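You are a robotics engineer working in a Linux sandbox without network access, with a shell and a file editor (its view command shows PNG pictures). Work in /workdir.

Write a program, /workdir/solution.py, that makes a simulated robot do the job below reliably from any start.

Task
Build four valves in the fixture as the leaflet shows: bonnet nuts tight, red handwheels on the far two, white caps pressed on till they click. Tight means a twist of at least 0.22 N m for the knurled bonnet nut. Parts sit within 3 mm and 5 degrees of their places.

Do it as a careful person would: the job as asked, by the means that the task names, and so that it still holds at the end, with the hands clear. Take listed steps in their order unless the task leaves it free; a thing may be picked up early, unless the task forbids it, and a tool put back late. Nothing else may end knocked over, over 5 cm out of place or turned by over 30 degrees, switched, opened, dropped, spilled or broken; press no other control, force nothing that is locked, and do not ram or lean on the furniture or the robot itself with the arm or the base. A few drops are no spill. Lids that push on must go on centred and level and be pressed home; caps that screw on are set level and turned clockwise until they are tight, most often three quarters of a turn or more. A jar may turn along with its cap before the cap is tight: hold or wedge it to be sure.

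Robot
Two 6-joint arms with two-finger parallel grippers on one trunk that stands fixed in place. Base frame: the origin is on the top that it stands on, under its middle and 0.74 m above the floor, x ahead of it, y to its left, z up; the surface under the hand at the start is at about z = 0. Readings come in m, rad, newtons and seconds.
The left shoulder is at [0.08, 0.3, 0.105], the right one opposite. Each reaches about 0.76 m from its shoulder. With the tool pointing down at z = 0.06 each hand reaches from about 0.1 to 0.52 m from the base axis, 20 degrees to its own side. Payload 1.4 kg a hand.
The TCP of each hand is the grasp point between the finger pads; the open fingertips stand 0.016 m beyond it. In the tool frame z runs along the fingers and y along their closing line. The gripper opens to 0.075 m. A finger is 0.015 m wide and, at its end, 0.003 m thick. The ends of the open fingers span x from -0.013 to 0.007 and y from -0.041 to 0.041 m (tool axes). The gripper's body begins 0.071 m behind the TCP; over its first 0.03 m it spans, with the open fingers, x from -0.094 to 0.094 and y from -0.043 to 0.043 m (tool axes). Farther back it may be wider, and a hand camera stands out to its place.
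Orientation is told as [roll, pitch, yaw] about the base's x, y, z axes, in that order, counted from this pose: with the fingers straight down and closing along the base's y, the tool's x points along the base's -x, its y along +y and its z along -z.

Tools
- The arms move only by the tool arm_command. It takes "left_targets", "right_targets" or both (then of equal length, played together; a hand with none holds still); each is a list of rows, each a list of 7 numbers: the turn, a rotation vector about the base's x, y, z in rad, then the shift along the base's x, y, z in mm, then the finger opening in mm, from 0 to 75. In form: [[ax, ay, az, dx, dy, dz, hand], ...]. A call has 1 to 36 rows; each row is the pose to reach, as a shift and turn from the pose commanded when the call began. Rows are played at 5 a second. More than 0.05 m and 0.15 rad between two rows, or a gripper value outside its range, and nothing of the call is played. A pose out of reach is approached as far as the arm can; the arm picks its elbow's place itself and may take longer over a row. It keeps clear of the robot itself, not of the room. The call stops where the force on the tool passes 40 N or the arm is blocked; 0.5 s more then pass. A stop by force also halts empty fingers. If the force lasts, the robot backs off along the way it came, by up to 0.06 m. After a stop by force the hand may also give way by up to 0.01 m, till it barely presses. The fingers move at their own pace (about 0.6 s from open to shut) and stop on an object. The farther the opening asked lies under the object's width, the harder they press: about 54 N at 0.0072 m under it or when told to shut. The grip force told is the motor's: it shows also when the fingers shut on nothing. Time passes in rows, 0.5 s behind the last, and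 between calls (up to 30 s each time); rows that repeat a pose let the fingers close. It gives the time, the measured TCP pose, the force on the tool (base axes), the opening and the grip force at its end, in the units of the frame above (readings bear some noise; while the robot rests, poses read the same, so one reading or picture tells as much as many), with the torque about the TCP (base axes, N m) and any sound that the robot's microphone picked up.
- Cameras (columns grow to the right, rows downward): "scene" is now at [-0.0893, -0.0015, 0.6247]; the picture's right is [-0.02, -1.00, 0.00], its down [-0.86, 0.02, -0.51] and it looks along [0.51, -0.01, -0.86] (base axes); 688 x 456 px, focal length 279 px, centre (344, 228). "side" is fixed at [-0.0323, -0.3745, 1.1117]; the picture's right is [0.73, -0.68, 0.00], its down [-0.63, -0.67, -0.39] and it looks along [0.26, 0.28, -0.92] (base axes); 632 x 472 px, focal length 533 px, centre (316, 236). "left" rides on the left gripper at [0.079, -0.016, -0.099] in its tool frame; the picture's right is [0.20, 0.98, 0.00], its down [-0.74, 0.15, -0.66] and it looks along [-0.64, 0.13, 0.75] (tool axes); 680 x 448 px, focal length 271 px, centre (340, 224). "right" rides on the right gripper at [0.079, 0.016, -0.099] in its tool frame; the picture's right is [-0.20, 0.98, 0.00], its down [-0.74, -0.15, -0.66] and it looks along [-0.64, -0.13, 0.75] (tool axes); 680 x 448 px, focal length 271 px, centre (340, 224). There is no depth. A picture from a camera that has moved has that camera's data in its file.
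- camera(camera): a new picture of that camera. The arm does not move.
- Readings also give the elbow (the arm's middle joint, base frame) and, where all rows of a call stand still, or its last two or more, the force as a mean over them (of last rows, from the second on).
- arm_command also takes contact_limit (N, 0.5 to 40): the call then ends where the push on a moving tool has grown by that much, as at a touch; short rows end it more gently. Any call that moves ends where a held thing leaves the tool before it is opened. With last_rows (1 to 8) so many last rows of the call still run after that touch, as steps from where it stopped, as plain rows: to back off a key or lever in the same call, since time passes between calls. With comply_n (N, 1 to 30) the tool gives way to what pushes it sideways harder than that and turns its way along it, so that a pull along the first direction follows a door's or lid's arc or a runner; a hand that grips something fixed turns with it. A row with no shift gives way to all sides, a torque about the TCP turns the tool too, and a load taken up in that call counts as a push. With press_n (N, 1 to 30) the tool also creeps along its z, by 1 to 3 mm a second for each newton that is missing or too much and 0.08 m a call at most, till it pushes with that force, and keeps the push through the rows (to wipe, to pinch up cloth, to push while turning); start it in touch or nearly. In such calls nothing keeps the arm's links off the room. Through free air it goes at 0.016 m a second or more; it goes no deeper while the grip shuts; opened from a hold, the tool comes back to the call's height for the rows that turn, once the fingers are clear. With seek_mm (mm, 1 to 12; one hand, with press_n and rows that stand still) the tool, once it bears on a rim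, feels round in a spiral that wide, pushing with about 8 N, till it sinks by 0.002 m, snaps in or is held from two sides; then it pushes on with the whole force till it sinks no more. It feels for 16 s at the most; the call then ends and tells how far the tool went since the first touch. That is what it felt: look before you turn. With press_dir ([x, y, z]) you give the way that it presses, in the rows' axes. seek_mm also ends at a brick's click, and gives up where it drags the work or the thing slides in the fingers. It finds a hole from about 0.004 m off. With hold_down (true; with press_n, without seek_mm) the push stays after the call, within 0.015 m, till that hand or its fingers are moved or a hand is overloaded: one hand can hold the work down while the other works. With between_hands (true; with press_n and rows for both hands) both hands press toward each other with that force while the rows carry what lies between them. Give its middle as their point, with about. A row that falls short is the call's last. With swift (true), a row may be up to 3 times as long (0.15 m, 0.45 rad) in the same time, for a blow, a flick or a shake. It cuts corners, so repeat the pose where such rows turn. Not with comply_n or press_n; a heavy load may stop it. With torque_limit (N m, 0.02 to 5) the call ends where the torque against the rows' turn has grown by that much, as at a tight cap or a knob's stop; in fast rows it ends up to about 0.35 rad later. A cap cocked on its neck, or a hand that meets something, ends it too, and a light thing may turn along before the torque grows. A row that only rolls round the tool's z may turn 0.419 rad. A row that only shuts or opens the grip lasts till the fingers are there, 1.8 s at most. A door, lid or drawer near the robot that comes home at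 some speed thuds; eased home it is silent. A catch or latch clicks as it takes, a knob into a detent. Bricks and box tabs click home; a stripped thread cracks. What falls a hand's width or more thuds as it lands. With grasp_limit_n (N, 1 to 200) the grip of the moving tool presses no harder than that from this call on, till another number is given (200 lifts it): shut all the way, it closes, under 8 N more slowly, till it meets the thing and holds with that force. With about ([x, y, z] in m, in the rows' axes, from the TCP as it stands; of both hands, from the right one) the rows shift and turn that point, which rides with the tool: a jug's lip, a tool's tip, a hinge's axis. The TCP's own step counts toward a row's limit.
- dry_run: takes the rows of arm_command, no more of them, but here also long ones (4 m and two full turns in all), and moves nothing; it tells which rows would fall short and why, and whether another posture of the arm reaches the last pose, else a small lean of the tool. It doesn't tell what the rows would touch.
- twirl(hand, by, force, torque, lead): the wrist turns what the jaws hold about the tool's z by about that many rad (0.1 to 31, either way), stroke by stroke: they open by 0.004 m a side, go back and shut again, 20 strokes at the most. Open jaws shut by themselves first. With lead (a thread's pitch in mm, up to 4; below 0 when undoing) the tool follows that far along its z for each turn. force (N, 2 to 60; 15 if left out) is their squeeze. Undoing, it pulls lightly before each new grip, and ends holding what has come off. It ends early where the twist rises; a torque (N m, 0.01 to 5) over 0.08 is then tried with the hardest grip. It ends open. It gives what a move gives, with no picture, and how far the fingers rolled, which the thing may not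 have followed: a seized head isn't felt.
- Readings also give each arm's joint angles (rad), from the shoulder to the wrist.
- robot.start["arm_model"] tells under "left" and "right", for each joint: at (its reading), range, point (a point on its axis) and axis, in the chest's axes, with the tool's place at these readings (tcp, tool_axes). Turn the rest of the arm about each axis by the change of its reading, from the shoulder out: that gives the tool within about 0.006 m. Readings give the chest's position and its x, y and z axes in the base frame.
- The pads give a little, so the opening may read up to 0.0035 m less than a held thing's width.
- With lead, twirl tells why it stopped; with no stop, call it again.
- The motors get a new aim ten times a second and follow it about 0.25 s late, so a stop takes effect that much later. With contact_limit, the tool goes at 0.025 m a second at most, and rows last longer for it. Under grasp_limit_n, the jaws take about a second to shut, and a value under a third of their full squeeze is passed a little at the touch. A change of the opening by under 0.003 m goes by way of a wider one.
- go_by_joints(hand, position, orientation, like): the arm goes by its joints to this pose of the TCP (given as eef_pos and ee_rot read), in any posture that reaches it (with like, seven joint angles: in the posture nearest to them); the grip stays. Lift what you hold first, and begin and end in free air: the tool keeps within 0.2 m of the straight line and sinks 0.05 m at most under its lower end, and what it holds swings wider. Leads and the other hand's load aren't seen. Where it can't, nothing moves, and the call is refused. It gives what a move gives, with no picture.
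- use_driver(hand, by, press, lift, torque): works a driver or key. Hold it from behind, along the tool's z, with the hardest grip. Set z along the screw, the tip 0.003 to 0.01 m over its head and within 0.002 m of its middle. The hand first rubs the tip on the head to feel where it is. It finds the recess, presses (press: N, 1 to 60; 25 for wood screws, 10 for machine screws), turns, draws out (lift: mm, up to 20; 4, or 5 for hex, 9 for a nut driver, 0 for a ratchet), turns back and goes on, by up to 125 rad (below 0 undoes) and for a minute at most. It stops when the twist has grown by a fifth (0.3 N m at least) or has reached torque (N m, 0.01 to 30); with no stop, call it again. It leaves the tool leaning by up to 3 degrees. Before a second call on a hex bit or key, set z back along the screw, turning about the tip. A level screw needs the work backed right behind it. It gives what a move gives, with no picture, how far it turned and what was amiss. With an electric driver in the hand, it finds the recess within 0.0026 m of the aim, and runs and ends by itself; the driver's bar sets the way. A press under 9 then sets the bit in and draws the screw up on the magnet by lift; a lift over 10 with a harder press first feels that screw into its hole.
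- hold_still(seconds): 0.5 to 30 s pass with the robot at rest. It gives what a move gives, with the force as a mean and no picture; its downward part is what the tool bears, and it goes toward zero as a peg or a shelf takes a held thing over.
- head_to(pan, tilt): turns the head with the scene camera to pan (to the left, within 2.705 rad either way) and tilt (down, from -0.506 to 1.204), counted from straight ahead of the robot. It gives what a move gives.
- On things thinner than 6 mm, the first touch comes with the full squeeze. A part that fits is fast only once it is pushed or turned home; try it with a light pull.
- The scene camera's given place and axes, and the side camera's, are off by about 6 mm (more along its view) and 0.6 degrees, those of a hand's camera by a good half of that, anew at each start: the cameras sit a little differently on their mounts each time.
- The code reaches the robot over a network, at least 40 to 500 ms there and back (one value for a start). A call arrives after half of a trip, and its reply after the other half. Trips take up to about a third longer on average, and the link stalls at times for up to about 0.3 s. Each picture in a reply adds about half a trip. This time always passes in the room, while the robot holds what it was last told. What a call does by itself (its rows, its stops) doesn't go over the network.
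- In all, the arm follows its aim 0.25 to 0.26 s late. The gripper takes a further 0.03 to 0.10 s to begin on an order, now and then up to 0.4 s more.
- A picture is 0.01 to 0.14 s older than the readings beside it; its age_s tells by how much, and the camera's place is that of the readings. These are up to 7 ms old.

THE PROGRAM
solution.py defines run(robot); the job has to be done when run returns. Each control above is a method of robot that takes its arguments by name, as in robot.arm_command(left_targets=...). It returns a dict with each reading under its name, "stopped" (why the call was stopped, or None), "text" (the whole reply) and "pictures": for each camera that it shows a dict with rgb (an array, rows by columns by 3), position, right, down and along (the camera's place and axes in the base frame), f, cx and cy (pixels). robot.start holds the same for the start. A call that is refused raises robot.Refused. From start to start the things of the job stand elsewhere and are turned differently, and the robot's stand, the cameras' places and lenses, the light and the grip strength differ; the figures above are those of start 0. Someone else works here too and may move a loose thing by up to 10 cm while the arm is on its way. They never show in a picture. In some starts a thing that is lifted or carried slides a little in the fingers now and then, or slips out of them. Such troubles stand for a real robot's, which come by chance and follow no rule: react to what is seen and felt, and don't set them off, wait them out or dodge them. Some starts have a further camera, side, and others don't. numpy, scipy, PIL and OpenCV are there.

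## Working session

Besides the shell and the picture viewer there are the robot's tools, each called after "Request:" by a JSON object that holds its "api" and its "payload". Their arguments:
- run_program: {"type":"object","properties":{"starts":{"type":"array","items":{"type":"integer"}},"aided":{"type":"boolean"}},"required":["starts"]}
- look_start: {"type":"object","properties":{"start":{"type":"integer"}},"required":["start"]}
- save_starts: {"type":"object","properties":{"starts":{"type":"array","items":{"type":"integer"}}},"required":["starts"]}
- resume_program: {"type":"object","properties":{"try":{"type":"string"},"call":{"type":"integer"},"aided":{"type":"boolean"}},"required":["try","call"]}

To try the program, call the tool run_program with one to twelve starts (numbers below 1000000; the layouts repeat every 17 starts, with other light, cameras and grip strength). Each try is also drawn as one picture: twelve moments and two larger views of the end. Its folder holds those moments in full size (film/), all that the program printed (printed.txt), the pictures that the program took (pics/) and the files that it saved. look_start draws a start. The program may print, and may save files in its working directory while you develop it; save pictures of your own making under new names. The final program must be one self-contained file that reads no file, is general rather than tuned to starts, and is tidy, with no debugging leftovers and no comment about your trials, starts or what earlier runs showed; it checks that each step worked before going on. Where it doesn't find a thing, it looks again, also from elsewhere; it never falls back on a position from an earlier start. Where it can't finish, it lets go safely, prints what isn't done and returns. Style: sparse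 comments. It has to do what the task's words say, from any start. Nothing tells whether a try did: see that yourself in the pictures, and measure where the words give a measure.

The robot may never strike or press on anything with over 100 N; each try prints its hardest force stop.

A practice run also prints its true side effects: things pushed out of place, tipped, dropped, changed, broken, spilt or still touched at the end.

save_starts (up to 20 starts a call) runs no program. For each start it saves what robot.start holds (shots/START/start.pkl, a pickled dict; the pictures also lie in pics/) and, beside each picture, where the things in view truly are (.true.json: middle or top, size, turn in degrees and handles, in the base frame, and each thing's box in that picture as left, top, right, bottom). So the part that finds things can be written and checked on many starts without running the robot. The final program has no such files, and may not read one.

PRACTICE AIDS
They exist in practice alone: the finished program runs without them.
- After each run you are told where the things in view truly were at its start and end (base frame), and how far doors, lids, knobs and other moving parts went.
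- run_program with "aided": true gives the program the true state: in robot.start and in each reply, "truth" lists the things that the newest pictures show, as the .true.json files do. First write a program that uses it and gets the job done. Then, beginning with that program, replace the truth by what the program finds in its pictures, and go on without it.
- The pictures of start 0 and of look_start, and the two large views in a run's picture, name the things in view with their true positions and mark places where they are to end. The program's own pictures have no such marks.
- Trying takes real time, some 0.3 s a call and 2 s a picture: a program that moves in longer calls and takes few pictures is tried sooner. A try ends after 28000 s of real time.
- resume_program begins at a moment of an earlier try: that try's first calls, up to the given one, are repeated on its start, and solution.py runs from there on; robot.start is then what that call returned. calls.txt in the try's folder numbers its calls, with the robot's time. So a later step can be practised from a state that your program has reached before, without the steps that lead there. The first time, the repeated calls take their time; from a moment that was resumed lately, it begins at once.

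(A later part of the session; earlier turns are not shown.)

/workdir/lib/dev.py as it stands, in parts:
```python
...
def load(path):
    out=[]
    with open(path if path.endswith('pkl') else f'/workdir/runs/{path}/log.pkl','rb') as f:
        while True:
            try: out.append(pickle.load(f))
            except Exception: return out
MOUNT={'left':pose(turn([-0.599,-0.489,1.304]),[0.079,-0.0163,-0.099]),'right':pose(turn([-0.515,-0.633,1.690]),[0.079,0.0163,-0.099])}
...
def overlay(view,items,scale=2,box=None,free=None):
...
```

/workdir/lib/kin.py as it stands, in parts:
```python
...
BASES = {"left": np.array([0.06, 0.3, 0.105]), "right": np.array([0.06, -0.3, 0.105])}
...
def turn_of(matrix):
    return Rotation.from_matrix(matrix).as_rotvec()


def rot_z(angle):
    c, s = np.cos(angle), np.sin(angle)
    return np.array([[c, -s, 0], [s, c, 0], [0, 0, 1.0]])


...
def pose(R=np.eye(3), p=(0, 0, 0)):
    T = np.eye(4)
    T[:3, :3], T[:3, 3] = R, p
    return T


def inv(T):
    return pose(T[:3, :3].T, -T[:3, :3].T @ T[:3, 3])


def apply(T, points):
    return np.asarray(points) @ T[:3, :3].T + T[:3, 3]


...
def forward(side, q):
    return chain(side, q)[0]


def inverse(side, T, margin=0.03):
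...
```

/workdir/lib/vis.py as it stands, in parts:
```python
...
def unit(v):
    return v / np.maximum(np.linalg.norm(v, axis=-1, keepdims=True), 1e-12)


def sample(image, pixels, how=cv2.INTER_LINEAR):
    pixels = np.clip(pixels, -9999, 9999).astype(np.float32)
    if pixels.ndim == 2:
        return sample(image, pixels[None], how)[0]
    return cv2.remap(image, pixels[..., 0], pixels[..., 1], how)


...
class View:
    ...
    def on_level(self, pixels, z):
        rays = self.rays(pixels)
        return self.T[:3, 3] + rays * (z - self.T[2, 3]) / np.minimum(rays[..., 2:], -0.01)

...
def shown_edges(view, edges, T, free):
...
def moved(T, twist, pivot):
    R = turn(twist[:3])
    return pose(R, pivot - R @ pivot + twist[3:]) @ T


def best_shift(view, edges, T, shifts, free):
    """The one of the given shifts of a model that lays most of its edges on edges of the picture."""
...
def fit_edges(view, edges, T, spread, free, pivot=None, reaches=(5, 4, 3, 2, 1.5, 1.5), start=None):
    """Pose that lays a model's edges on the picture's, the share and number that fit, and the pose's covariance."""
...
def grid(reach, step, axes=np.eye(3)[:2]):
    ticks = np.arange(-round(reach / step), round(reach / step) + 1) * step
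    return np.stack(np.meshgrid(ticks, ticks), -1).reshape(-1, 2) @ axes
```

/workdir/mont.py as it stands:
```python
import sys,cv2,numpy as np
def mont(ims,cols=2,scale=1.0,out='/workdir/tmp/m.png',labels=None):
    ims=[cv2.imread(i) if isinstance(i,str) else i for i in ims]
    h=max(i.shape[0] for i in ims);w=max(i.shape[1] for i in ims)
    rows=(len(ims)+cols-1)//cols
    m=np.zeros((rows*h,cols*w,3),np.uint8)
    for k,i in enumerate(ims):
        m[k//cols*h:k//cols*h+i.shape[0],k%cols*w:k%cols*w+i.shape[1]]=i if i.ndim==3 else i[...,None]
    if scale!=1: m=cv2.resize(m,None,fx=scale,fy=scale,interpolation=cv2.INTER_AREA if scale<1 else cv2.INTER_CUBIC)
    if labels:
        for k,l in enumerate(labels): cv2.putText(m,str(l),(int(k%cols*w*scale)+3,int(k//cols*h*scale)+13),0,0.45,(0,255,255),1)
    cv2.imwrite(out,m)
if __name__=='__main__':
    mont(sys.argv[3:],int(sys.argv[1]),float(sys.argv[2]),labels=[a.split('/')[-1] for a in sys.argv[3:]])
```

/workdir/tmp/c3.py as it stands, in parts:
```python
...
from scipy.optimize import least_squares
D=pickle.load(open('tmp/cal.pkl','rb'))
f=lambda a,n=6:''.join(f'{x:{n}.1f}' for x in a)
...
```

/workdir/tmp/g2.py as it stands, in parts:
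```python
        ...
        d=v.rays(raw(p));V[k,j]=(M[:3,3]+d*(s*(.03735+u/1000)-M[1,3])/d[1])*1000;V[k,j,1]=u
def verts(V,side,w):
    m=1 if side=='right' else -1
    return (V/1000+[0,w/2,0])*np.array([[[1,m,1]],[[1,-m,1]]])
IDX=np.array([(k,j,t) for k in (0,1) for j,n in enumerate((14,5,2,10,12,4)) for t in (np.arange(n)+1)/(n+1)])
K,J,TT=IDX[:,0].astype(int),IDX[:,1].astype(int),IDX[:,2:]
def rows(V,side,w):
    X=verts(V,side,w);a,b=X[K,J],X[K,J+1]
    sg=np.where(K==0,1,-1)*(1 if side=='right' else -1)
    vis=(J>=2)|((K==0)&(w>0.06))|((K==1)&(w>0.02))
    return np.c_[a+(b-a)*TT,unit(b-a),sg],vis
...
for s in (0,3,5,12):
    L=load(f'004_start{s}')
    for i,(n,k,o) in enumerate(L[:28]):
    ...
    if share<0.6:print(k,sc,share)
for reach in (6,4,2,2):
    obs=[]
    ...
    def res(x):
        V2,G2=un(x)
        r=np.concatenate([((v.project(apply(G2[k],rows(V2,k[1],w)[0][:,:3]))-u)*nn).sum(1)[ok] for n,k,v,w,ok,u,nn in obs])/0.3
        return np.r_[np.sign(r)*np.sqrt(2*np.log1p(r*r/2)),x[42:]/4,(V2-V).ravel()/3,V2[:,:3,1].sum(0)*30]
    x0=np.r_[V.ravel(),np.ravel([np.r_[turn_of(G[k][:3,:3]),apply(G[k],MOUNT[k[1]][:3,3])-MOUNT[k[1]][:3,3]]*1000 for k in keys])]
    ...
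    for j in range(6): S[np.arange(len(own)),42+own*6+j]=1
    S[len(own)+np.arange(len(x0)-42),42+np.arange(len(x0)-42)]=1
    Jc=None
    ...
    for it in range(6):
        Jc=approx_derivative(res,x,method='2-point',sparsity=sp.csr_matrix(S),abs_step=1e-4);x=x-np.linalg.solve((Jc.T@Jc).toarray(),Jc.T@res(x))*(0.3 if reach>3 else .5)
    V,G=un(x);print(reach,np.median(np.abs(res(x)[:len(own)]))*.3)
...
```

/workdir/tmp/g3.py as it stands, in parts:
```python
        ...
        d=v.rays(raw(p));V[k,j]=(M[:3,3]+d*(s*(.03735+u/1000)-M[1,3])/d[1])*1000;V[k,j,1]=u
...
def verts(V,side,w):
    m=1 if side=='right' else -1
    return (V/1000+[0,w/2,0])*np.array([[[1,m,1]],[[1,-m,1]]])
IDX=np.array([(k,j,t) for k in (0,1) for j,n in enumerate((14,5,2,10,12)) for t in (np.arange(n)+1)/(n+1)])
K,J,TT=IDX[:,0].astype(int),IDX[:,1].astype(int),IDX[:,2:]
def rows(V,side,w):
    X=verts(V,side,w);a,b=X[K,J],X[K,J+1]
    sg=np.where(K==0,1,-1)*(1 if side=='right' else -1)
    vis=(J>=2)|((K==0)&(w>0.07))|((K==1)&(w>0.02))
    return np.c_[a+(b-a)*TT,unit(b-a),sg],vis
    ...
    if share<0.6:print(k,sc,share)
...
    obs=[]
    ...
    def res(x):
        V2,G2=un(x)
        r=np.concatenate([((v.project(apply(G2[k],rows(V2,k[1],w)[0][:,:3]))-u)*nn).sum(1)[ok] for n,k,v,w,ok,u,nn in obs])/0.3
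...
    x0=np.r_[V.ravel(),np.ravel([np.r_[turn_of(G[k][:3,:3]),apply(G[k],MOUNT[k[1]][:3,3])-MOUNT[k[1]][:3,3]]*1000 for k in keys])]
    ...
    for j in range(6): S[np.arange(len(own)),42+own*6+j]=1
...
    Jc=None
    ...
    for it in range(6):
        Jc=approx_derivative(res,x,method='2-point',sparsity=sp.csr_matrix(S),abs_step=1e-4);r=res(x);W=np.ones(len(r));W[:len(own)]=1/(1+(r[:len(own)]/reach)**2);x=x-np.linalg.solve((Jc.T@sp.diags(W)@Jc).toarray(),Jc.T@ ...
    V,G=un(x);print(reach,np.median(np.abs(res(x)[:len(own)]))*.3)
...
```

View /workdir/tmp/m.png

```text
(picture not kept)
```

```bash
cd /workdir; python3 - <<'EOF'
s=open('tmp/g2.py').read()
s=s.replace("(14,5,2,10,12,4)","(14,5,2,10,12)")
s=s.replace("def verts(V","V[:]=[[-36,0,-24],[-7,0,15.2],[5,0,16],[7.5,1.5,13.5],[7.5,6.2,-13.3],[6,21,-44],[4,25,-61]]\ndef verts(V")
s=s.replace("return np.r_[np.sign(r)*np.sqrt(2*np.log1p(r*r/2)),x[42:]/4,(V2-V).ravel()/3,V2[:,:3,1].sum(0)*30]",
"Y=x[42:].reshape(-1,6)\n        return np.r_[r,np.c_[Y[:,:3]/3.5,np.array([y[3:]@MOUNT[k[1]][:3,:3] for k,y in zip(keys,Y)])/[1.5,1.5,4.5]].ravel(),(V2-V).ravel()/3,V2[:,:2,1].sum(0)*30,(V2[0]-V2[1])[:6].ravel()*SYM]")
s=s.replace("S[len(own)+np.arange(len(x0)-42),42+np.arange(len(x0)-42)]=1","S[len(own):len(own)+len(x0)-42,42:]=np.kron(np.eye(len(keys)),np.ones((6,6)))")
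s=s.replace("x=x-np.linalg.solve((Jc.T@Jc).toarray(),Jc.T@res(x))*(0.3 if reach>3 else .5)","r=res(x);W=np.ones(len(r));W[:len(own)]=1/(1+(r[:len(own)]/reach)**2);x=x-np.linalg.solve((Jc.T@sp.diags(W)@Jc).toarray(),Jc.T@(W*r))")
s=s.replace("for reach in (6,4,2,2):","SYM=float(sys.argv[1])\nfor reach in (6,4,2,2,1.5,1.5):").replace("(K==0)&(w>0.06)","(K==0)&(w>0.07)")
open('tmp/g3.py','w').write(s)
EOF
python3 tmp/g3.py 100 | tail -12;  python3 tmp/g3.py 1 | tail -11 | head -3
```

```text
1.5 0.14813327417515246
1.5 0.13611112204508735
[[[-24.82, 0.05, -6.98], [-5.8, -0.0, 16.37], [4.91, 0.12, 16.7], [5.79, 2.6, 16.84], [6.44, 7.19, -11.46], [7.93, 23.31, -53.73], [4.0, 25.0, -61.0]], [[-24.82, 0.04, -6.98], [-5.8, 0.0, 16.37], [4.92, 0.11, 16.7], [5.8, 2.61, 16.85], [6.45, 7.2, -11.46], [7.92, 23.3, -53.73], [4.0, 25.0, -61.0]]]
[ 0.5964 -0.0104 -0.355   0.2962 -0.4624 -0.378 ] [4.3155 3.2122 3.2593 3.0749 1.3324 3.7936]
(0, 'left') [ 4.2  6.   1.  -1.2  0.1  0.2]
(0, 'right') [ 0.7  2.4  4.4  2.6  1.1 -4.5]
(3, 'left') [ 3.  -7.   3.8 -8.1  3.4  6.1]
(3, 'right') [-0.3 -0.   3.5  2.5  0.3 -3. ]
(5, 'left') [ 3.2 -5.9  1.9 -2.6 -0.8  2.6]
(5, 'right') [-0.9 -1.3 -2.   2.1  2.2 -0.6]
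(12, 'left') [ 1.4  1.1  1.  -0.9  1.1  2.6]
(12, 'right') [-5.6  1.7  0.4 -1.  -1.3  4.1]
1.5 0.14957893578908654
[[[-23.84, -0.38, -9.94], [-6.56, -0.34, 15.51], [5.96, -0.52, 14.83], [7.56, 1.78, 14.14], [7.53, 6.61, -12.72], [5.66, 27.46, -58.76], [4.0, 25.0, -61.0]], [[-25.89, 0.41, -8.31], [-5.8, 0.33, 16.13], [5.49, 0.11, 15.69], [7.84, 1.49, 13.6], [7.92, 6.13, -12.82], [8.3, 25.15, -59.67], [4.0, 25.0, -61.0]]]
[ 0.5206  0.0093 -0.3486  0.1519 -0.4661 -0.1677] [3.5688 2.9386 3.1815 3.1178 1.3214 3.7494]
```

```bash
cd /workdir
cat >> lib/vis.py <<'EOF'


FINGER = np.array([[-24.8, 0, -8.1], [-5.8, 0, 15.3], [4.9, 0.1, 15.6], [5.8, 2.6, 15.7], [6.5, 7.2, -12.6],
                   [7.9, 23.3, -54.8]]) / 1000


def finger_edges(width):
    rows = []
    for s in (1, -1):
        outline = (FINGER + [0, width / 2, 0]) * [1, s, 1]
        for a, b, count in list(zip(outline, outline[1:], (14, 5, 2, 10, 12)))[0 if width > 0.07 else 2:]:
            rows += [(*(a + t * (b - a)), *unit(b - a), s) for t in (np.arange(count) + 1) / (count + 1)]
    return np.array(rows)


class Shape:
    """A part as cylinders (axis, radius, from, to) and circular marks (axis, radius, height, contrast sign), in mm."""

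    def __init__(self, cylinders, marks):
        self.cylinders = [(np.roll(np.eye(3), 2 - axis, 0), r / 1000, a / 1000, b / 1000) for axis, r, a, b in cylinders]
        self.hulls = [np.vstack([self.circle(A, r, z, 0, 20)[:, :3] for z in (a, b)]) for A, r, a, b in self.cylinders]
        self.points = np.vstack(self.hulls)
        self.marks = np.vstack([self.circle(np.roll(np.eye(3), 2 - axis, 0), r / 1000, z / 1000, sign, 24 + 4 * int(r / 2))
                                for axis, r, z, sign in marks])

    @staticmethod
    def circle(A, radius, z, sign, count):
        angles = np.arange(count) * 2 * np.pi / count
        c, s = np.cos(angles), np.sin(angles)
        return np.c_[np.c_[radius * c, radius * s, z + 0 * c] @ A, np.c_[-s, c, 0 * c] @ A, sign + 0 * c]

    def hides(self, points, eye):
        hidden = np.zeros(len(points), bool)
        for A, radius, z0, z1 in self.cylinders:
            p, d = points @ A.T, unit(eye - points) @ A.T + 1e-9
            a, b = (d[:, :2] ** 2).sum(1), (p[:, :2] * d[:, :2]).sum(1)
            half = np.sqrt(np.maximum(b ** 2 - a * ((p[:, :2] ** 2).sum(1) - (radius - 1e-4) ** 2), 0))
            ends = np.sort((np.array([z0 + 1e-4, z1 - 1e-4]) - p[:, 2:]) / d[:, 2:], 1)
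            enter, leave = np.maximum((-b - half) / a, ends[:, 0]), np.minimum((-b + half) / a, ends[:, 1])
            hidden |= leave > np.maximum(enter, 0)
        return hidden

    def edges(self, eye):
        rows = [self.marks]
        for A, radius, z0, z1 in self.cylinders:
            x, y, _ = A @ eye
            count = int((z1 - z0) / 0.002)
            if np.hypot(x, y) > 2 * radius and count > 1:
                for s in (1, -1):
                    angle = np.arctan2(y, x) + s * np.arccos(radius / np.hypot(x, y))
                    rows += [[(*(np.array([radius * np.cos(angle), radius * np.sin(angle), z]) @ A), *A[2], 0)
                              for z in np.linspace(z0, z1, count + 2)[1:-1]]]
        rows = np.vstack(rows)
        return rows[~self.hides(rows[:, :3], eye)]
EOF
cat > lib/parts.py <<'EOF'
from vis import *
DEF={
'spindle':([(2,9.5,0,21),(2,13,21,23),(2,6,23,41),(2,4,41,62),(2,2.5,62,64)],[(2,9.5,0,0),(2,13,23,0),(2,6,41,0),(2,4,62,0),(2,2.5,64,0)]),
'nut':([(2,18.3,0,15.5),(2,11,15.5,18)],[(2,18,0,0),(2,17.5,15.5,0),(2,10.5,18,0),(2,7,18,0)]),
'wheel':([(2,21,0,12),(2,9,12,14)],[(2,17,12,0),(2,9,14,0),(2,4.5,14,0)]),
'cap':([(2,8.5,0,11),(2,8,11,14.5)],[(2,8.5,0,0),(2,8,14.5,0)]),
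'body':([(1,11,-38,38),(1,12,-38,-24),(1,12,24,38),(0,11,-36,0),(0,12,-36,-22),(2,14.5,0,39)],[(1,11,-38,0),(1,11,38,0),(0,11,-36,0),(1,7,-38,0),(1,7,38,0),(0,7,-36,0),(2,11.5,39,0),(2,13.5,39,0)]),
}
EOF
cat > tmp/p1.py <<'EOF'
import sys; sys.path.insert(0,'/workdir/lib'); sys.path.insert(0,'/workdir')
from dev import *
from parts import *
from mont import mont
L=load('003_start0')
CAL={'left':([2.8,7.8,.4,-1.2,-.2,-1.1],[-2.7,7.5,2.7,-42.7,13.4,-25.9],18.6,-5.5),'right':([4.8,3.6,-.4,2.8,.8,-5.2],[.8,-.3,4.7,76,-28.4,29.4],11.6,1.2)}
def view(i):
    (side,p),=L[i][2]['pictures'].items();m,off,bp,bz=[np.array(x)/1000 for x in CAL[side]]
    v=View(p);q=inverse(side,v.T@inv(MOUNT[side]),-.2)
    B=moved(np.eye(4),np.r_[0,bp,0,0,0,bz],np.array([.32,0,0]))
    v.T=inv(B)@forward(side,q+off+[0,.003,0,0,0,0])@moved(MOUNT[side],m,MOUNT[side][:3,3]);return v
items=[('spindle',39,(358,182),.03,0,75),('spindle',37,(352,195),.035,0,60),('nut',24,(560,130),.01,0,55),('nut',28,(378,195),.01,0,50),('wheel',32,(310,117),.008,0,60),('wheel',16,(290,30),.008,0,60),('cap',43,(340,178),.007,0,30),
 ('body',26,(333,65),.051,51+90,100),('body',24,(374,107),.051,51+90,100),('body',6,(162,170),.051,51+90,70),('body',10,(85,335),.051,-171+90,70),('body',8,(514,370),.051,-171+90,70)]
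ims=[]
for name,i,px,z,yaw,h in items:
    v=view(i);S=Shape(*DEF[name]);p=v.on_level(px,z);p[2]=0.012 if name=='body' else 0
    T=pose(rot_z(np.radians(yaw)),p)
    T,sc=best_shift(v,S.edges,T,grid(0.01,0.0005),v.free)
    T,share,n,_=fit_edges(v,S.edges,T,[.003,.003,.05,.01,.01,.001],v.free)
    print(name,T[:3,3],round(sc,2),round(share,2))
    ims.append(cv2.resize(overlay(v,[(S.edges,T)],340/2/h,(*px,h)),(340,340))[::-1,::-1])
mont(ims,4)
EOF
python3 tmp/p1.py
```

```text
spindle [0.2391 0.155  0.0005] 0.52 0.63
spindle [ 0.2379  0.1551 -0.0001] 0.53 0.63
nut [ 0.1316 -0.1438  0.0007] 0.8 0.87
nut [ 0.3818 -0.2127  0.0004] 0.62 0.74
wheel [ 0.387  -0.4871  0.0021] 0.77 0.58
wheel [ 0.4904 -0.1709  0.0003] 0.71 0.4
cap [ 0.3537  0.3837 -0.0014] 0.62 0.52
body [ 0.187  -0.2348  0.0106] 0.51 0.45
body [ 0.1865 -0.2364  0.0097] 0.55 0.45
body [ 0.1862 -0.2368  0.0116] 0.57 0.67
body [0.4931 0.0081 0.0111] 0.53 0.59
body [0.491  0.0099 0.0116] 0.52 0.55
```

View /workdir/tmp/m.png

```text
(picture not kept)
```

```bash
cd /workdir; cat > tmp/p2.py <<'EOF'
import sys; sys.path.insert(0,'/workdir/lib'); sys.path.insert(0,'/workdir')
from dev import *
from vis import *
from mont import mont
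import json,glob
DEF={
'spindle':([(2,9.3,0,20),(2,13,21,23),(2,5.7,23,38),(2,3.8,39,62),(2,2.5,62,64)],[(2,9.2,1,0),(2,12.8,22.5,0),(2,5.5,39,0),(2,3.8,62,0),(2,2.5,64,0)]),
'nut':([(2,18.3,0,15.5),(2,11,15.5,18)],[(2,18,0.5,0),(2,17.5,15.5,0),(2,10.5,18,0),(2,7,18,0)]),
'wheel':([(2,21,0,12),(2,9,12,14)],[(2,16.7,12.5,0),(2,9,14,0),(2,4.5,14,0)]),
'cap':([(2,8.5,0,14.5)],[(2,8.5,0,0),(2,8.3,14.5,0)]),
'body':([(1,11,-24,24),(1,11.7,-38,-24),(1,11.7,24,38),(0,11,-22,0),(0,11.7,-36,-22),(2,14.5,26,38),(2,14,0,25)],[(1,10,-38,0),(1,10,38,0),(0,10,-36,0),(1,7,-38,0),(1,7,38,0),(0,7,-36,0),(2,11.5,39,0),(2,13.5,39,0)]),
}
D=pickle.load(open('tmp/cal.pkl','rb'));obs={k:[] for k in DEF}
for s in (0,3,5,12):
    L=load(f'004_start{s}');F=pose(p=[.322,-.05 if s==0 else .05,0])
    for t in json.load(open(f'shots/{s}/pics/000_scene.true.json'))['things']:
        name={'handwheel':'wheel'}.get(t['name'].split()[-1],t['name'].split()[-1])
        if t['tilt']: continue
        T=pose(rot_z(np.radians(t['yaw']+90)),[*t['centre'][:2],0])
        if name=='body': T=T@pose(p=[.0105,0,.012])
        S=Shape(*DEF[name])
        for side in BASES:
            for d in D[s,side]:
                if d['k']>22: continue
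                C=F@d['C'];Y=apply(inv(C),T[:3,3]+[0,0,.02]);u=Y[:2]/Y[2]*270.7+[340,224]
                if not(0.05<Y[2]<0.26 and 40<u[0]<640 and 40<u[1]<min(290,130+abs(u[0]-340))): continue
                v=View(L[d['i']][2]['pictures'][side],C)
                T1,sc=best_shift(v,S.edges,T,grid(0.007,0.0007),v.free)
                T1,share,n,_=fit_edges(v,S.edges,T1,[.002,.002,.03,.01,.01,.0003],v.free)
                del v.slopes
                if share>0.5 and len([o for o in obs[name] if o[2]==s])<14: obs[name].append((v,T1,s,Y[2]))
                if share>.5 and len(obs[name])%9==0 and name=='body': print(s,((T1-T)[:3,3]*1000).round(1),np.degrees(turn_of(T1[:3,:3]@T[:3,:3].T)[2]).round(1),end='; ')
ims=[]
for name,O in obs.items():
    cyl,mk=[list(map(list,x)) for x in DEF[name]]
    for it in range(3):
        S=Shape(cyl,mk)
        O=[(v,fit_edges(v,S.edges,pose(rot_z(turn_of(T[:3,:3])[2]),[*T[:2,3],.012 if name=='body' else 0]),[.002,.002,.03,.01,.01,.0003],v.free,reaches=(2,1.5,1.5))[0],s,z) for v,T,s,z in O]
        def score(fn):
            tot=n=0
            for v,T,s,z in O:
                rows=fn(apply(inv(T),v.T[:3,3]))
                if len(rows)==0: continue
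                _,px,nn,_=shown_edges(v,lambda e:rows,T,v.free)
                if len(px)==0: continue
                j=sample(v.soft,px+nn*.4,cv2.INTER_CUBIC)-sample(v.soft,px-nn*.4,cv2.INTER_CUBIC);tot=tot+np.array([np.sqrt(np.linalg.norm(j,axis=1)).sum(),np.sign(j.sum(1)).sum()]);n+=len(px)
            return tot/n
        out=[]
        for m in mk:
            A=np.roll(np.eye(3),2-m[0],0);base=S.circle(A,m[1]/1000,m[2]/1000,0,32)
            def fn(dr,dz):
                c=S.circle(A,(m[1]+dr)/1000,(m[2]+dz)/1000,0,32);return lambda e:c[~S.hides(base[:,:3],e)]
            sc,dr,dz=max((tuple(score(fn(dr,dz))),dr,dz) for dr in np.arange(-2,3)*.4/(it+1) for dz in np.arange(-2,3)*.6/(it+1))
            out.append(f'({m[0]},{m[1]+dr:.1f},{m[2]+dz:.1f}) {sc[0]:.1f} {sc[1]:+.1f}');m[1]+=dr;m[2]+=dz
            for c in cyl:
                if c[0]==m[0] and m[0]==2 and abs(c[3]-m[2])<1.6 and c[3]>m[2]: c[3]=m[2]
                if c[0]==m[0] and abs(c[2]-m[2])<2.6 and c[1]>m[1] and m[2]<3 and m[0]==2: c[2]=m[2]+1.5
        for c in cyl:
            if c[3]-c[2]<5: continue
            def fn(dr):
                a=Shape([c],[(2,1,0,0)]);b=Shape([(c[0],c[1]+dr,c[2],c[3])],[(2,1,0,0)]);a.marks=b.marks=np.zeros((0,7))
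                def g(e):
                    x,y=a.edges(e),b.edges(e);return y[~S.hides(x[:,:3],e)] if len(x)==len(y) else y[:0]
                return g
            if it==2:
                sc,dr=max((score(fn(dr))[0],dr) for dr in np.arange(-.9,.91,.15));out.append(f'cyl {np.round(c,1).tolist()} r={c[1]+dr:.2f} {sc:.1f}')
    print('\n',name,len(O),*out,sep=' | ')
EOF
time python3 tmp/p2.py
```

```text
0 [-1.6 -0.2  0. ] 0.4; 3 [0.9 1.3 0. ] 0.8; 5 [-1.4 -1.5 -0. ] 1.3; 12 [ 2.2  0.1 -0. ] 0.8; Traceback (most recent call last):
  File "/workdir/tmp/p2.py", line 53, in <module>
    sc,dr,dz=max((tuple(score(fn(dr,dz))),dr,dz) for dr in np.arange(-2,3)*.4/(it+1) for dz in np.arange(-2,3)*.6/(it+1))
             ~~~^^^^^^^^^^^^^^^^^^^^^^^^^^^^^^^^^^^^^^^^^^^^^^^^^^^^^^^^^^^^^^^^^^^^^^^^^^^^^^^^^^^^^^^^^^^^^^^^^^^^^^^^^
  File "/workdir/tmp/p2.py", line 53, in <genexpr>
    sc,dr,dz=max((tuple(score(fn(dr,dz))),dr,dz) for dr in np.arange(-2,3)*.4/(it+1) for dz in np.arange(-2,3)*.6/(it+1))
                        ~~~~~^^^^^^^^^^^
  File "/workdir/tmp/p2.py", line 47, in score
    return tot/n
           ~~~^~
ZeroDivisionError: division by zero

real	0m12.579s
user	0m10.103s
sys	0m2.504s
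```

```bash
cd /workdir; sed -i 's|return tot/n|return tot/n if n else np.zeros(2)|; s|(2,13,21,23),(2,5.7|(2,13,21,22.5),(2,5.7|; s|(2,9.3,0,20)|(2,9.3,2,20)|; s|(2,18.3,0,15.5)|(2,18.3,2,15.5)|' tmp/p2.py; python3 tmp/p2.py | tail -n +2
```

```text
 | spindle | 27 | (2,7.9,0.0) 3.2 -0.9 | (2,13.2,23.7) 8.3 +0.9 | (2,6.0,40.1) 5.9 +0.2 | (2,3.8,61.6) 5.9 +0.6 | (2,2.7,64.0) 7.2 +0.7 | cyl [2.0, 9.3, 1.5, 20.0] r=9.00 3.6 | cyl [2.0, 5.7, 23.0, 38.0] r=6.45 6.2 | cyl [2.0, 3.8, 39.0, 61.4] r=3.95 5.4

 | nut | 37 | (2,18.0,0.8) 3.5 -0.9 | (2,17.9,15.3) 7.6 +1.0 | (2,10.3,17.4) 4.9 +0.7 | (2,7.1,18.0) 9.1 -1.0 | cyl [2.0, 18.3, 2.3, 15.3] r=17.40 6.1

 | wheel | 39 | (2,17.3,13.2) 6.6 -1.0 | (2,9.3,13.9) 6.1 +1.0 | (2,4.4,13.9) 7.2 -1.0 | cyl [2, 21, 0, 12] r=21.90 3.5

 | cap | 33 | (2,8.2,2.2) 4.0 +1.0 | (2,8.5,14.5) 8.6 +1.0 | cyl [2.0, 8.5, 3.7, 14.5] r=8.35 6.9

 | body | 42 | (1,8.5,-38.6) 5.0 +0.3 | (1,8.5,38.6) 5.1 -0.3 | (0,8.5,-36.6) 5.1 +0.1 | (1,6.8,-38.3) 6.3 +0.7 | (1,7.0,38.0) 6.9 -0.8 | (0,6.5,-36.5) 5.8 +0.3 | (2,11.1,39.3) 7.9 -0.2 | (2,12.3,38.0) 7.0 +0.3 | cyl [1, 11, -24, 24] r=10.70 4.4 | cyl [1.0, 11.7, -38.0, -24.0] r=11.55 3.2 | cyl [1.0, 11.7, 24.0, 38.0] r=11.55 3.4 | cyl [0, 11, -22, 0] r=10.55 4.6 | cyl [0.0, 11.7, -36.0, -22.0] r=11.55 3.1 | cyl [2.0, 14.5, 26.0, 37.8] r=13.90 4.4 | cyl [2, 14, 0, 25] r=13.85 4.5
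```

```bash
cd /workdir
cat > tmp/s1.py <<'EOF'
import sys; sys.path.insert(0,'/workdir/lib'); sys.path.insert(0,'/workdir')
from dev import *
from vis import *
from mont import mont
ims=[]
for s,side in ((0,'right'),(3,'left'),(12,'left')):
    L=load(f'004_start{s}');P=[o['pictures'][side] for n,k,o in L if n=='camera' and side in o['pictures']]
    p=P[23];v=View(p)
    l=np.log(cv2.GaussianBlur(v.soft,(0,0),.8)+8);c=np.dstack([l[...,0]-l[...,1],l[...,2]-l[...,1]])
    g=(c[...,0]+c[...,1]<-.3);m=np.median(c[g],0);d=c-m;print(m,d[g].std(0))
    ims+=[v.rgb[...,::-1],np.clip(np.dstack([128+d[...,1]*300,128+0*d[...,0],128+d[...,0]*300]),0,255).astype(np.uint8)]
mont(ims,2,.85)
for s in range(17):
    D=pickle.load(open(f'shots/{s}/start.pkl','rb'))
    for cam in ('scene','left','right'):
        v=View(D['pictures'][cam]);l=np.log(cv2.GaussianBlur(v.soft,(0,0),.8)+8);c=np.dstack([l[...,0]-l[...,1],l[...,2]-l[...,1]])
        g=(c[...,0]+c[...,1]<-.3);m=np.median(c[g],0);lm=np.median(l[g][:,1]);w=(l.min(2)>lm+.25);
        print(m.round(2),int(np.exp(lm)),(np.median(c[w],0)-m).round(2),end=' | ')
    print()
EOF
python3 tmp/s1.py
```

```text
[-0.3087 -0.0794] [0.0679 0.0741]
[-0.2244 -0.159 ] [0.053  0.0575]
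[-0.2481 -0.1662] [0.0448 0.0403]
[-0.25 -0.07] 140 [0.25 0.08] | [-0.25 -0.12] 146 [0.25 0.1 ] | [-0.29 -0.07] 118 [0.24 0.08] | 
[-0.21 -0.18] 119 [0.23 0.12] | [-0.22 -0.18] 98 [0.25 0.09] | [-0.24 -0.2 ] 109 [0.25 0.09] | 
[-0.26 -0.12] 127 [0.24 0.12] | [-0.25 -0.15] 121 [0.26 0.09] | [-0.21 -0.15] 115 [0.24 0.09] | 
[-0.23 -0.16] 151 [0.21 0.13] | [-0.24 -0.16] 148 [0.23 0.1 ] | [-0.17 -0.23] 115 [0.23 0.1 ] | 
[-0.25 -0.1 ] 122 [0.24 0.1 ] | [-0.26 -0.09] 121 [0.24 0.08] | [-0.24 -0.11] 112 [0.25 0.08] | 
[-0.18 -0.17] 141 [0.21 0.12] | [-0.24 -0.17] 132 [0.24 0.1 ] | [-0.26 -0.15] 108 [0.24 0.09] | 
[-0.26 -0.16] 151 [0.24 0.12] | [-0.27 -0.14] 140 [0.26 0.11] | [-0.27 -0.14] 145 [0.26 0.14] | 
[-0.2  -0.19] 134 [0.22 0.12] | [-0.2  -0.18] 100 [0.24 0.1 ] | [-0.24 -0.17] 104 [0.25 0.08] | 
[-0.25 -0.15] 130 [0.24 0.11] | [-0.25 -0.14] 114 [0.25 0.09] | [-0.25 -0.13] 128 [0.25 0.09] | 
[-0.3 -0.1] 145 [0.24 0.1 ] | [-0.26 -0.12] 132 [0.24 0.08] | [-0.28 -0.13] 132 [0.24 0.08] | 
[-0.27 -0.07] 119 [0.26 0.08] | [-0.24 -0.11] 98 [0.26 0.08] | [-0.26 -0.08] 132 [0.25 0.08] | 
[-0.22 -0.21] 128 [0.23 0.14] | [-0.23 -0.22] 123 [0.23 0.15] | [-0.31 -0.16] 101 [0.25 0.11] | 
[-0.25 -0.19] 134 [0.23 0.13] | [-0.26 -0.17] 116 [0.24 0.09] | [-0.24 -0.17] 120 [0.23 0.08] | 
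[-0.28 -0.12] 142 [0.26 0.11] | [-0.29 -0.13] 142 [0.29 0.12] | [-0.31 -0.1 ] 124 [0.27 0.1 ] | 
[-0.2  -0.16] 130 [0.22 0.12] | [-0.16 -0.21] 112 [0.24 0.09] | [-0.21 -0.14] 120 [0.25 0.09] | 
[-0.25 -0.13] 141 [0.23 0.12] | [-0.16 -0.21] 148 [0.16 0.16] | [-0.22 -0.16] 121 [0.23 0.1 ] | 
[-0.25 -0.16] 122 [0.23 0.11] | [-0.23 -0.18] 117 [0.24 0.11] | [-0.23 -0.16] 105 [0.23 0.09] | 
```

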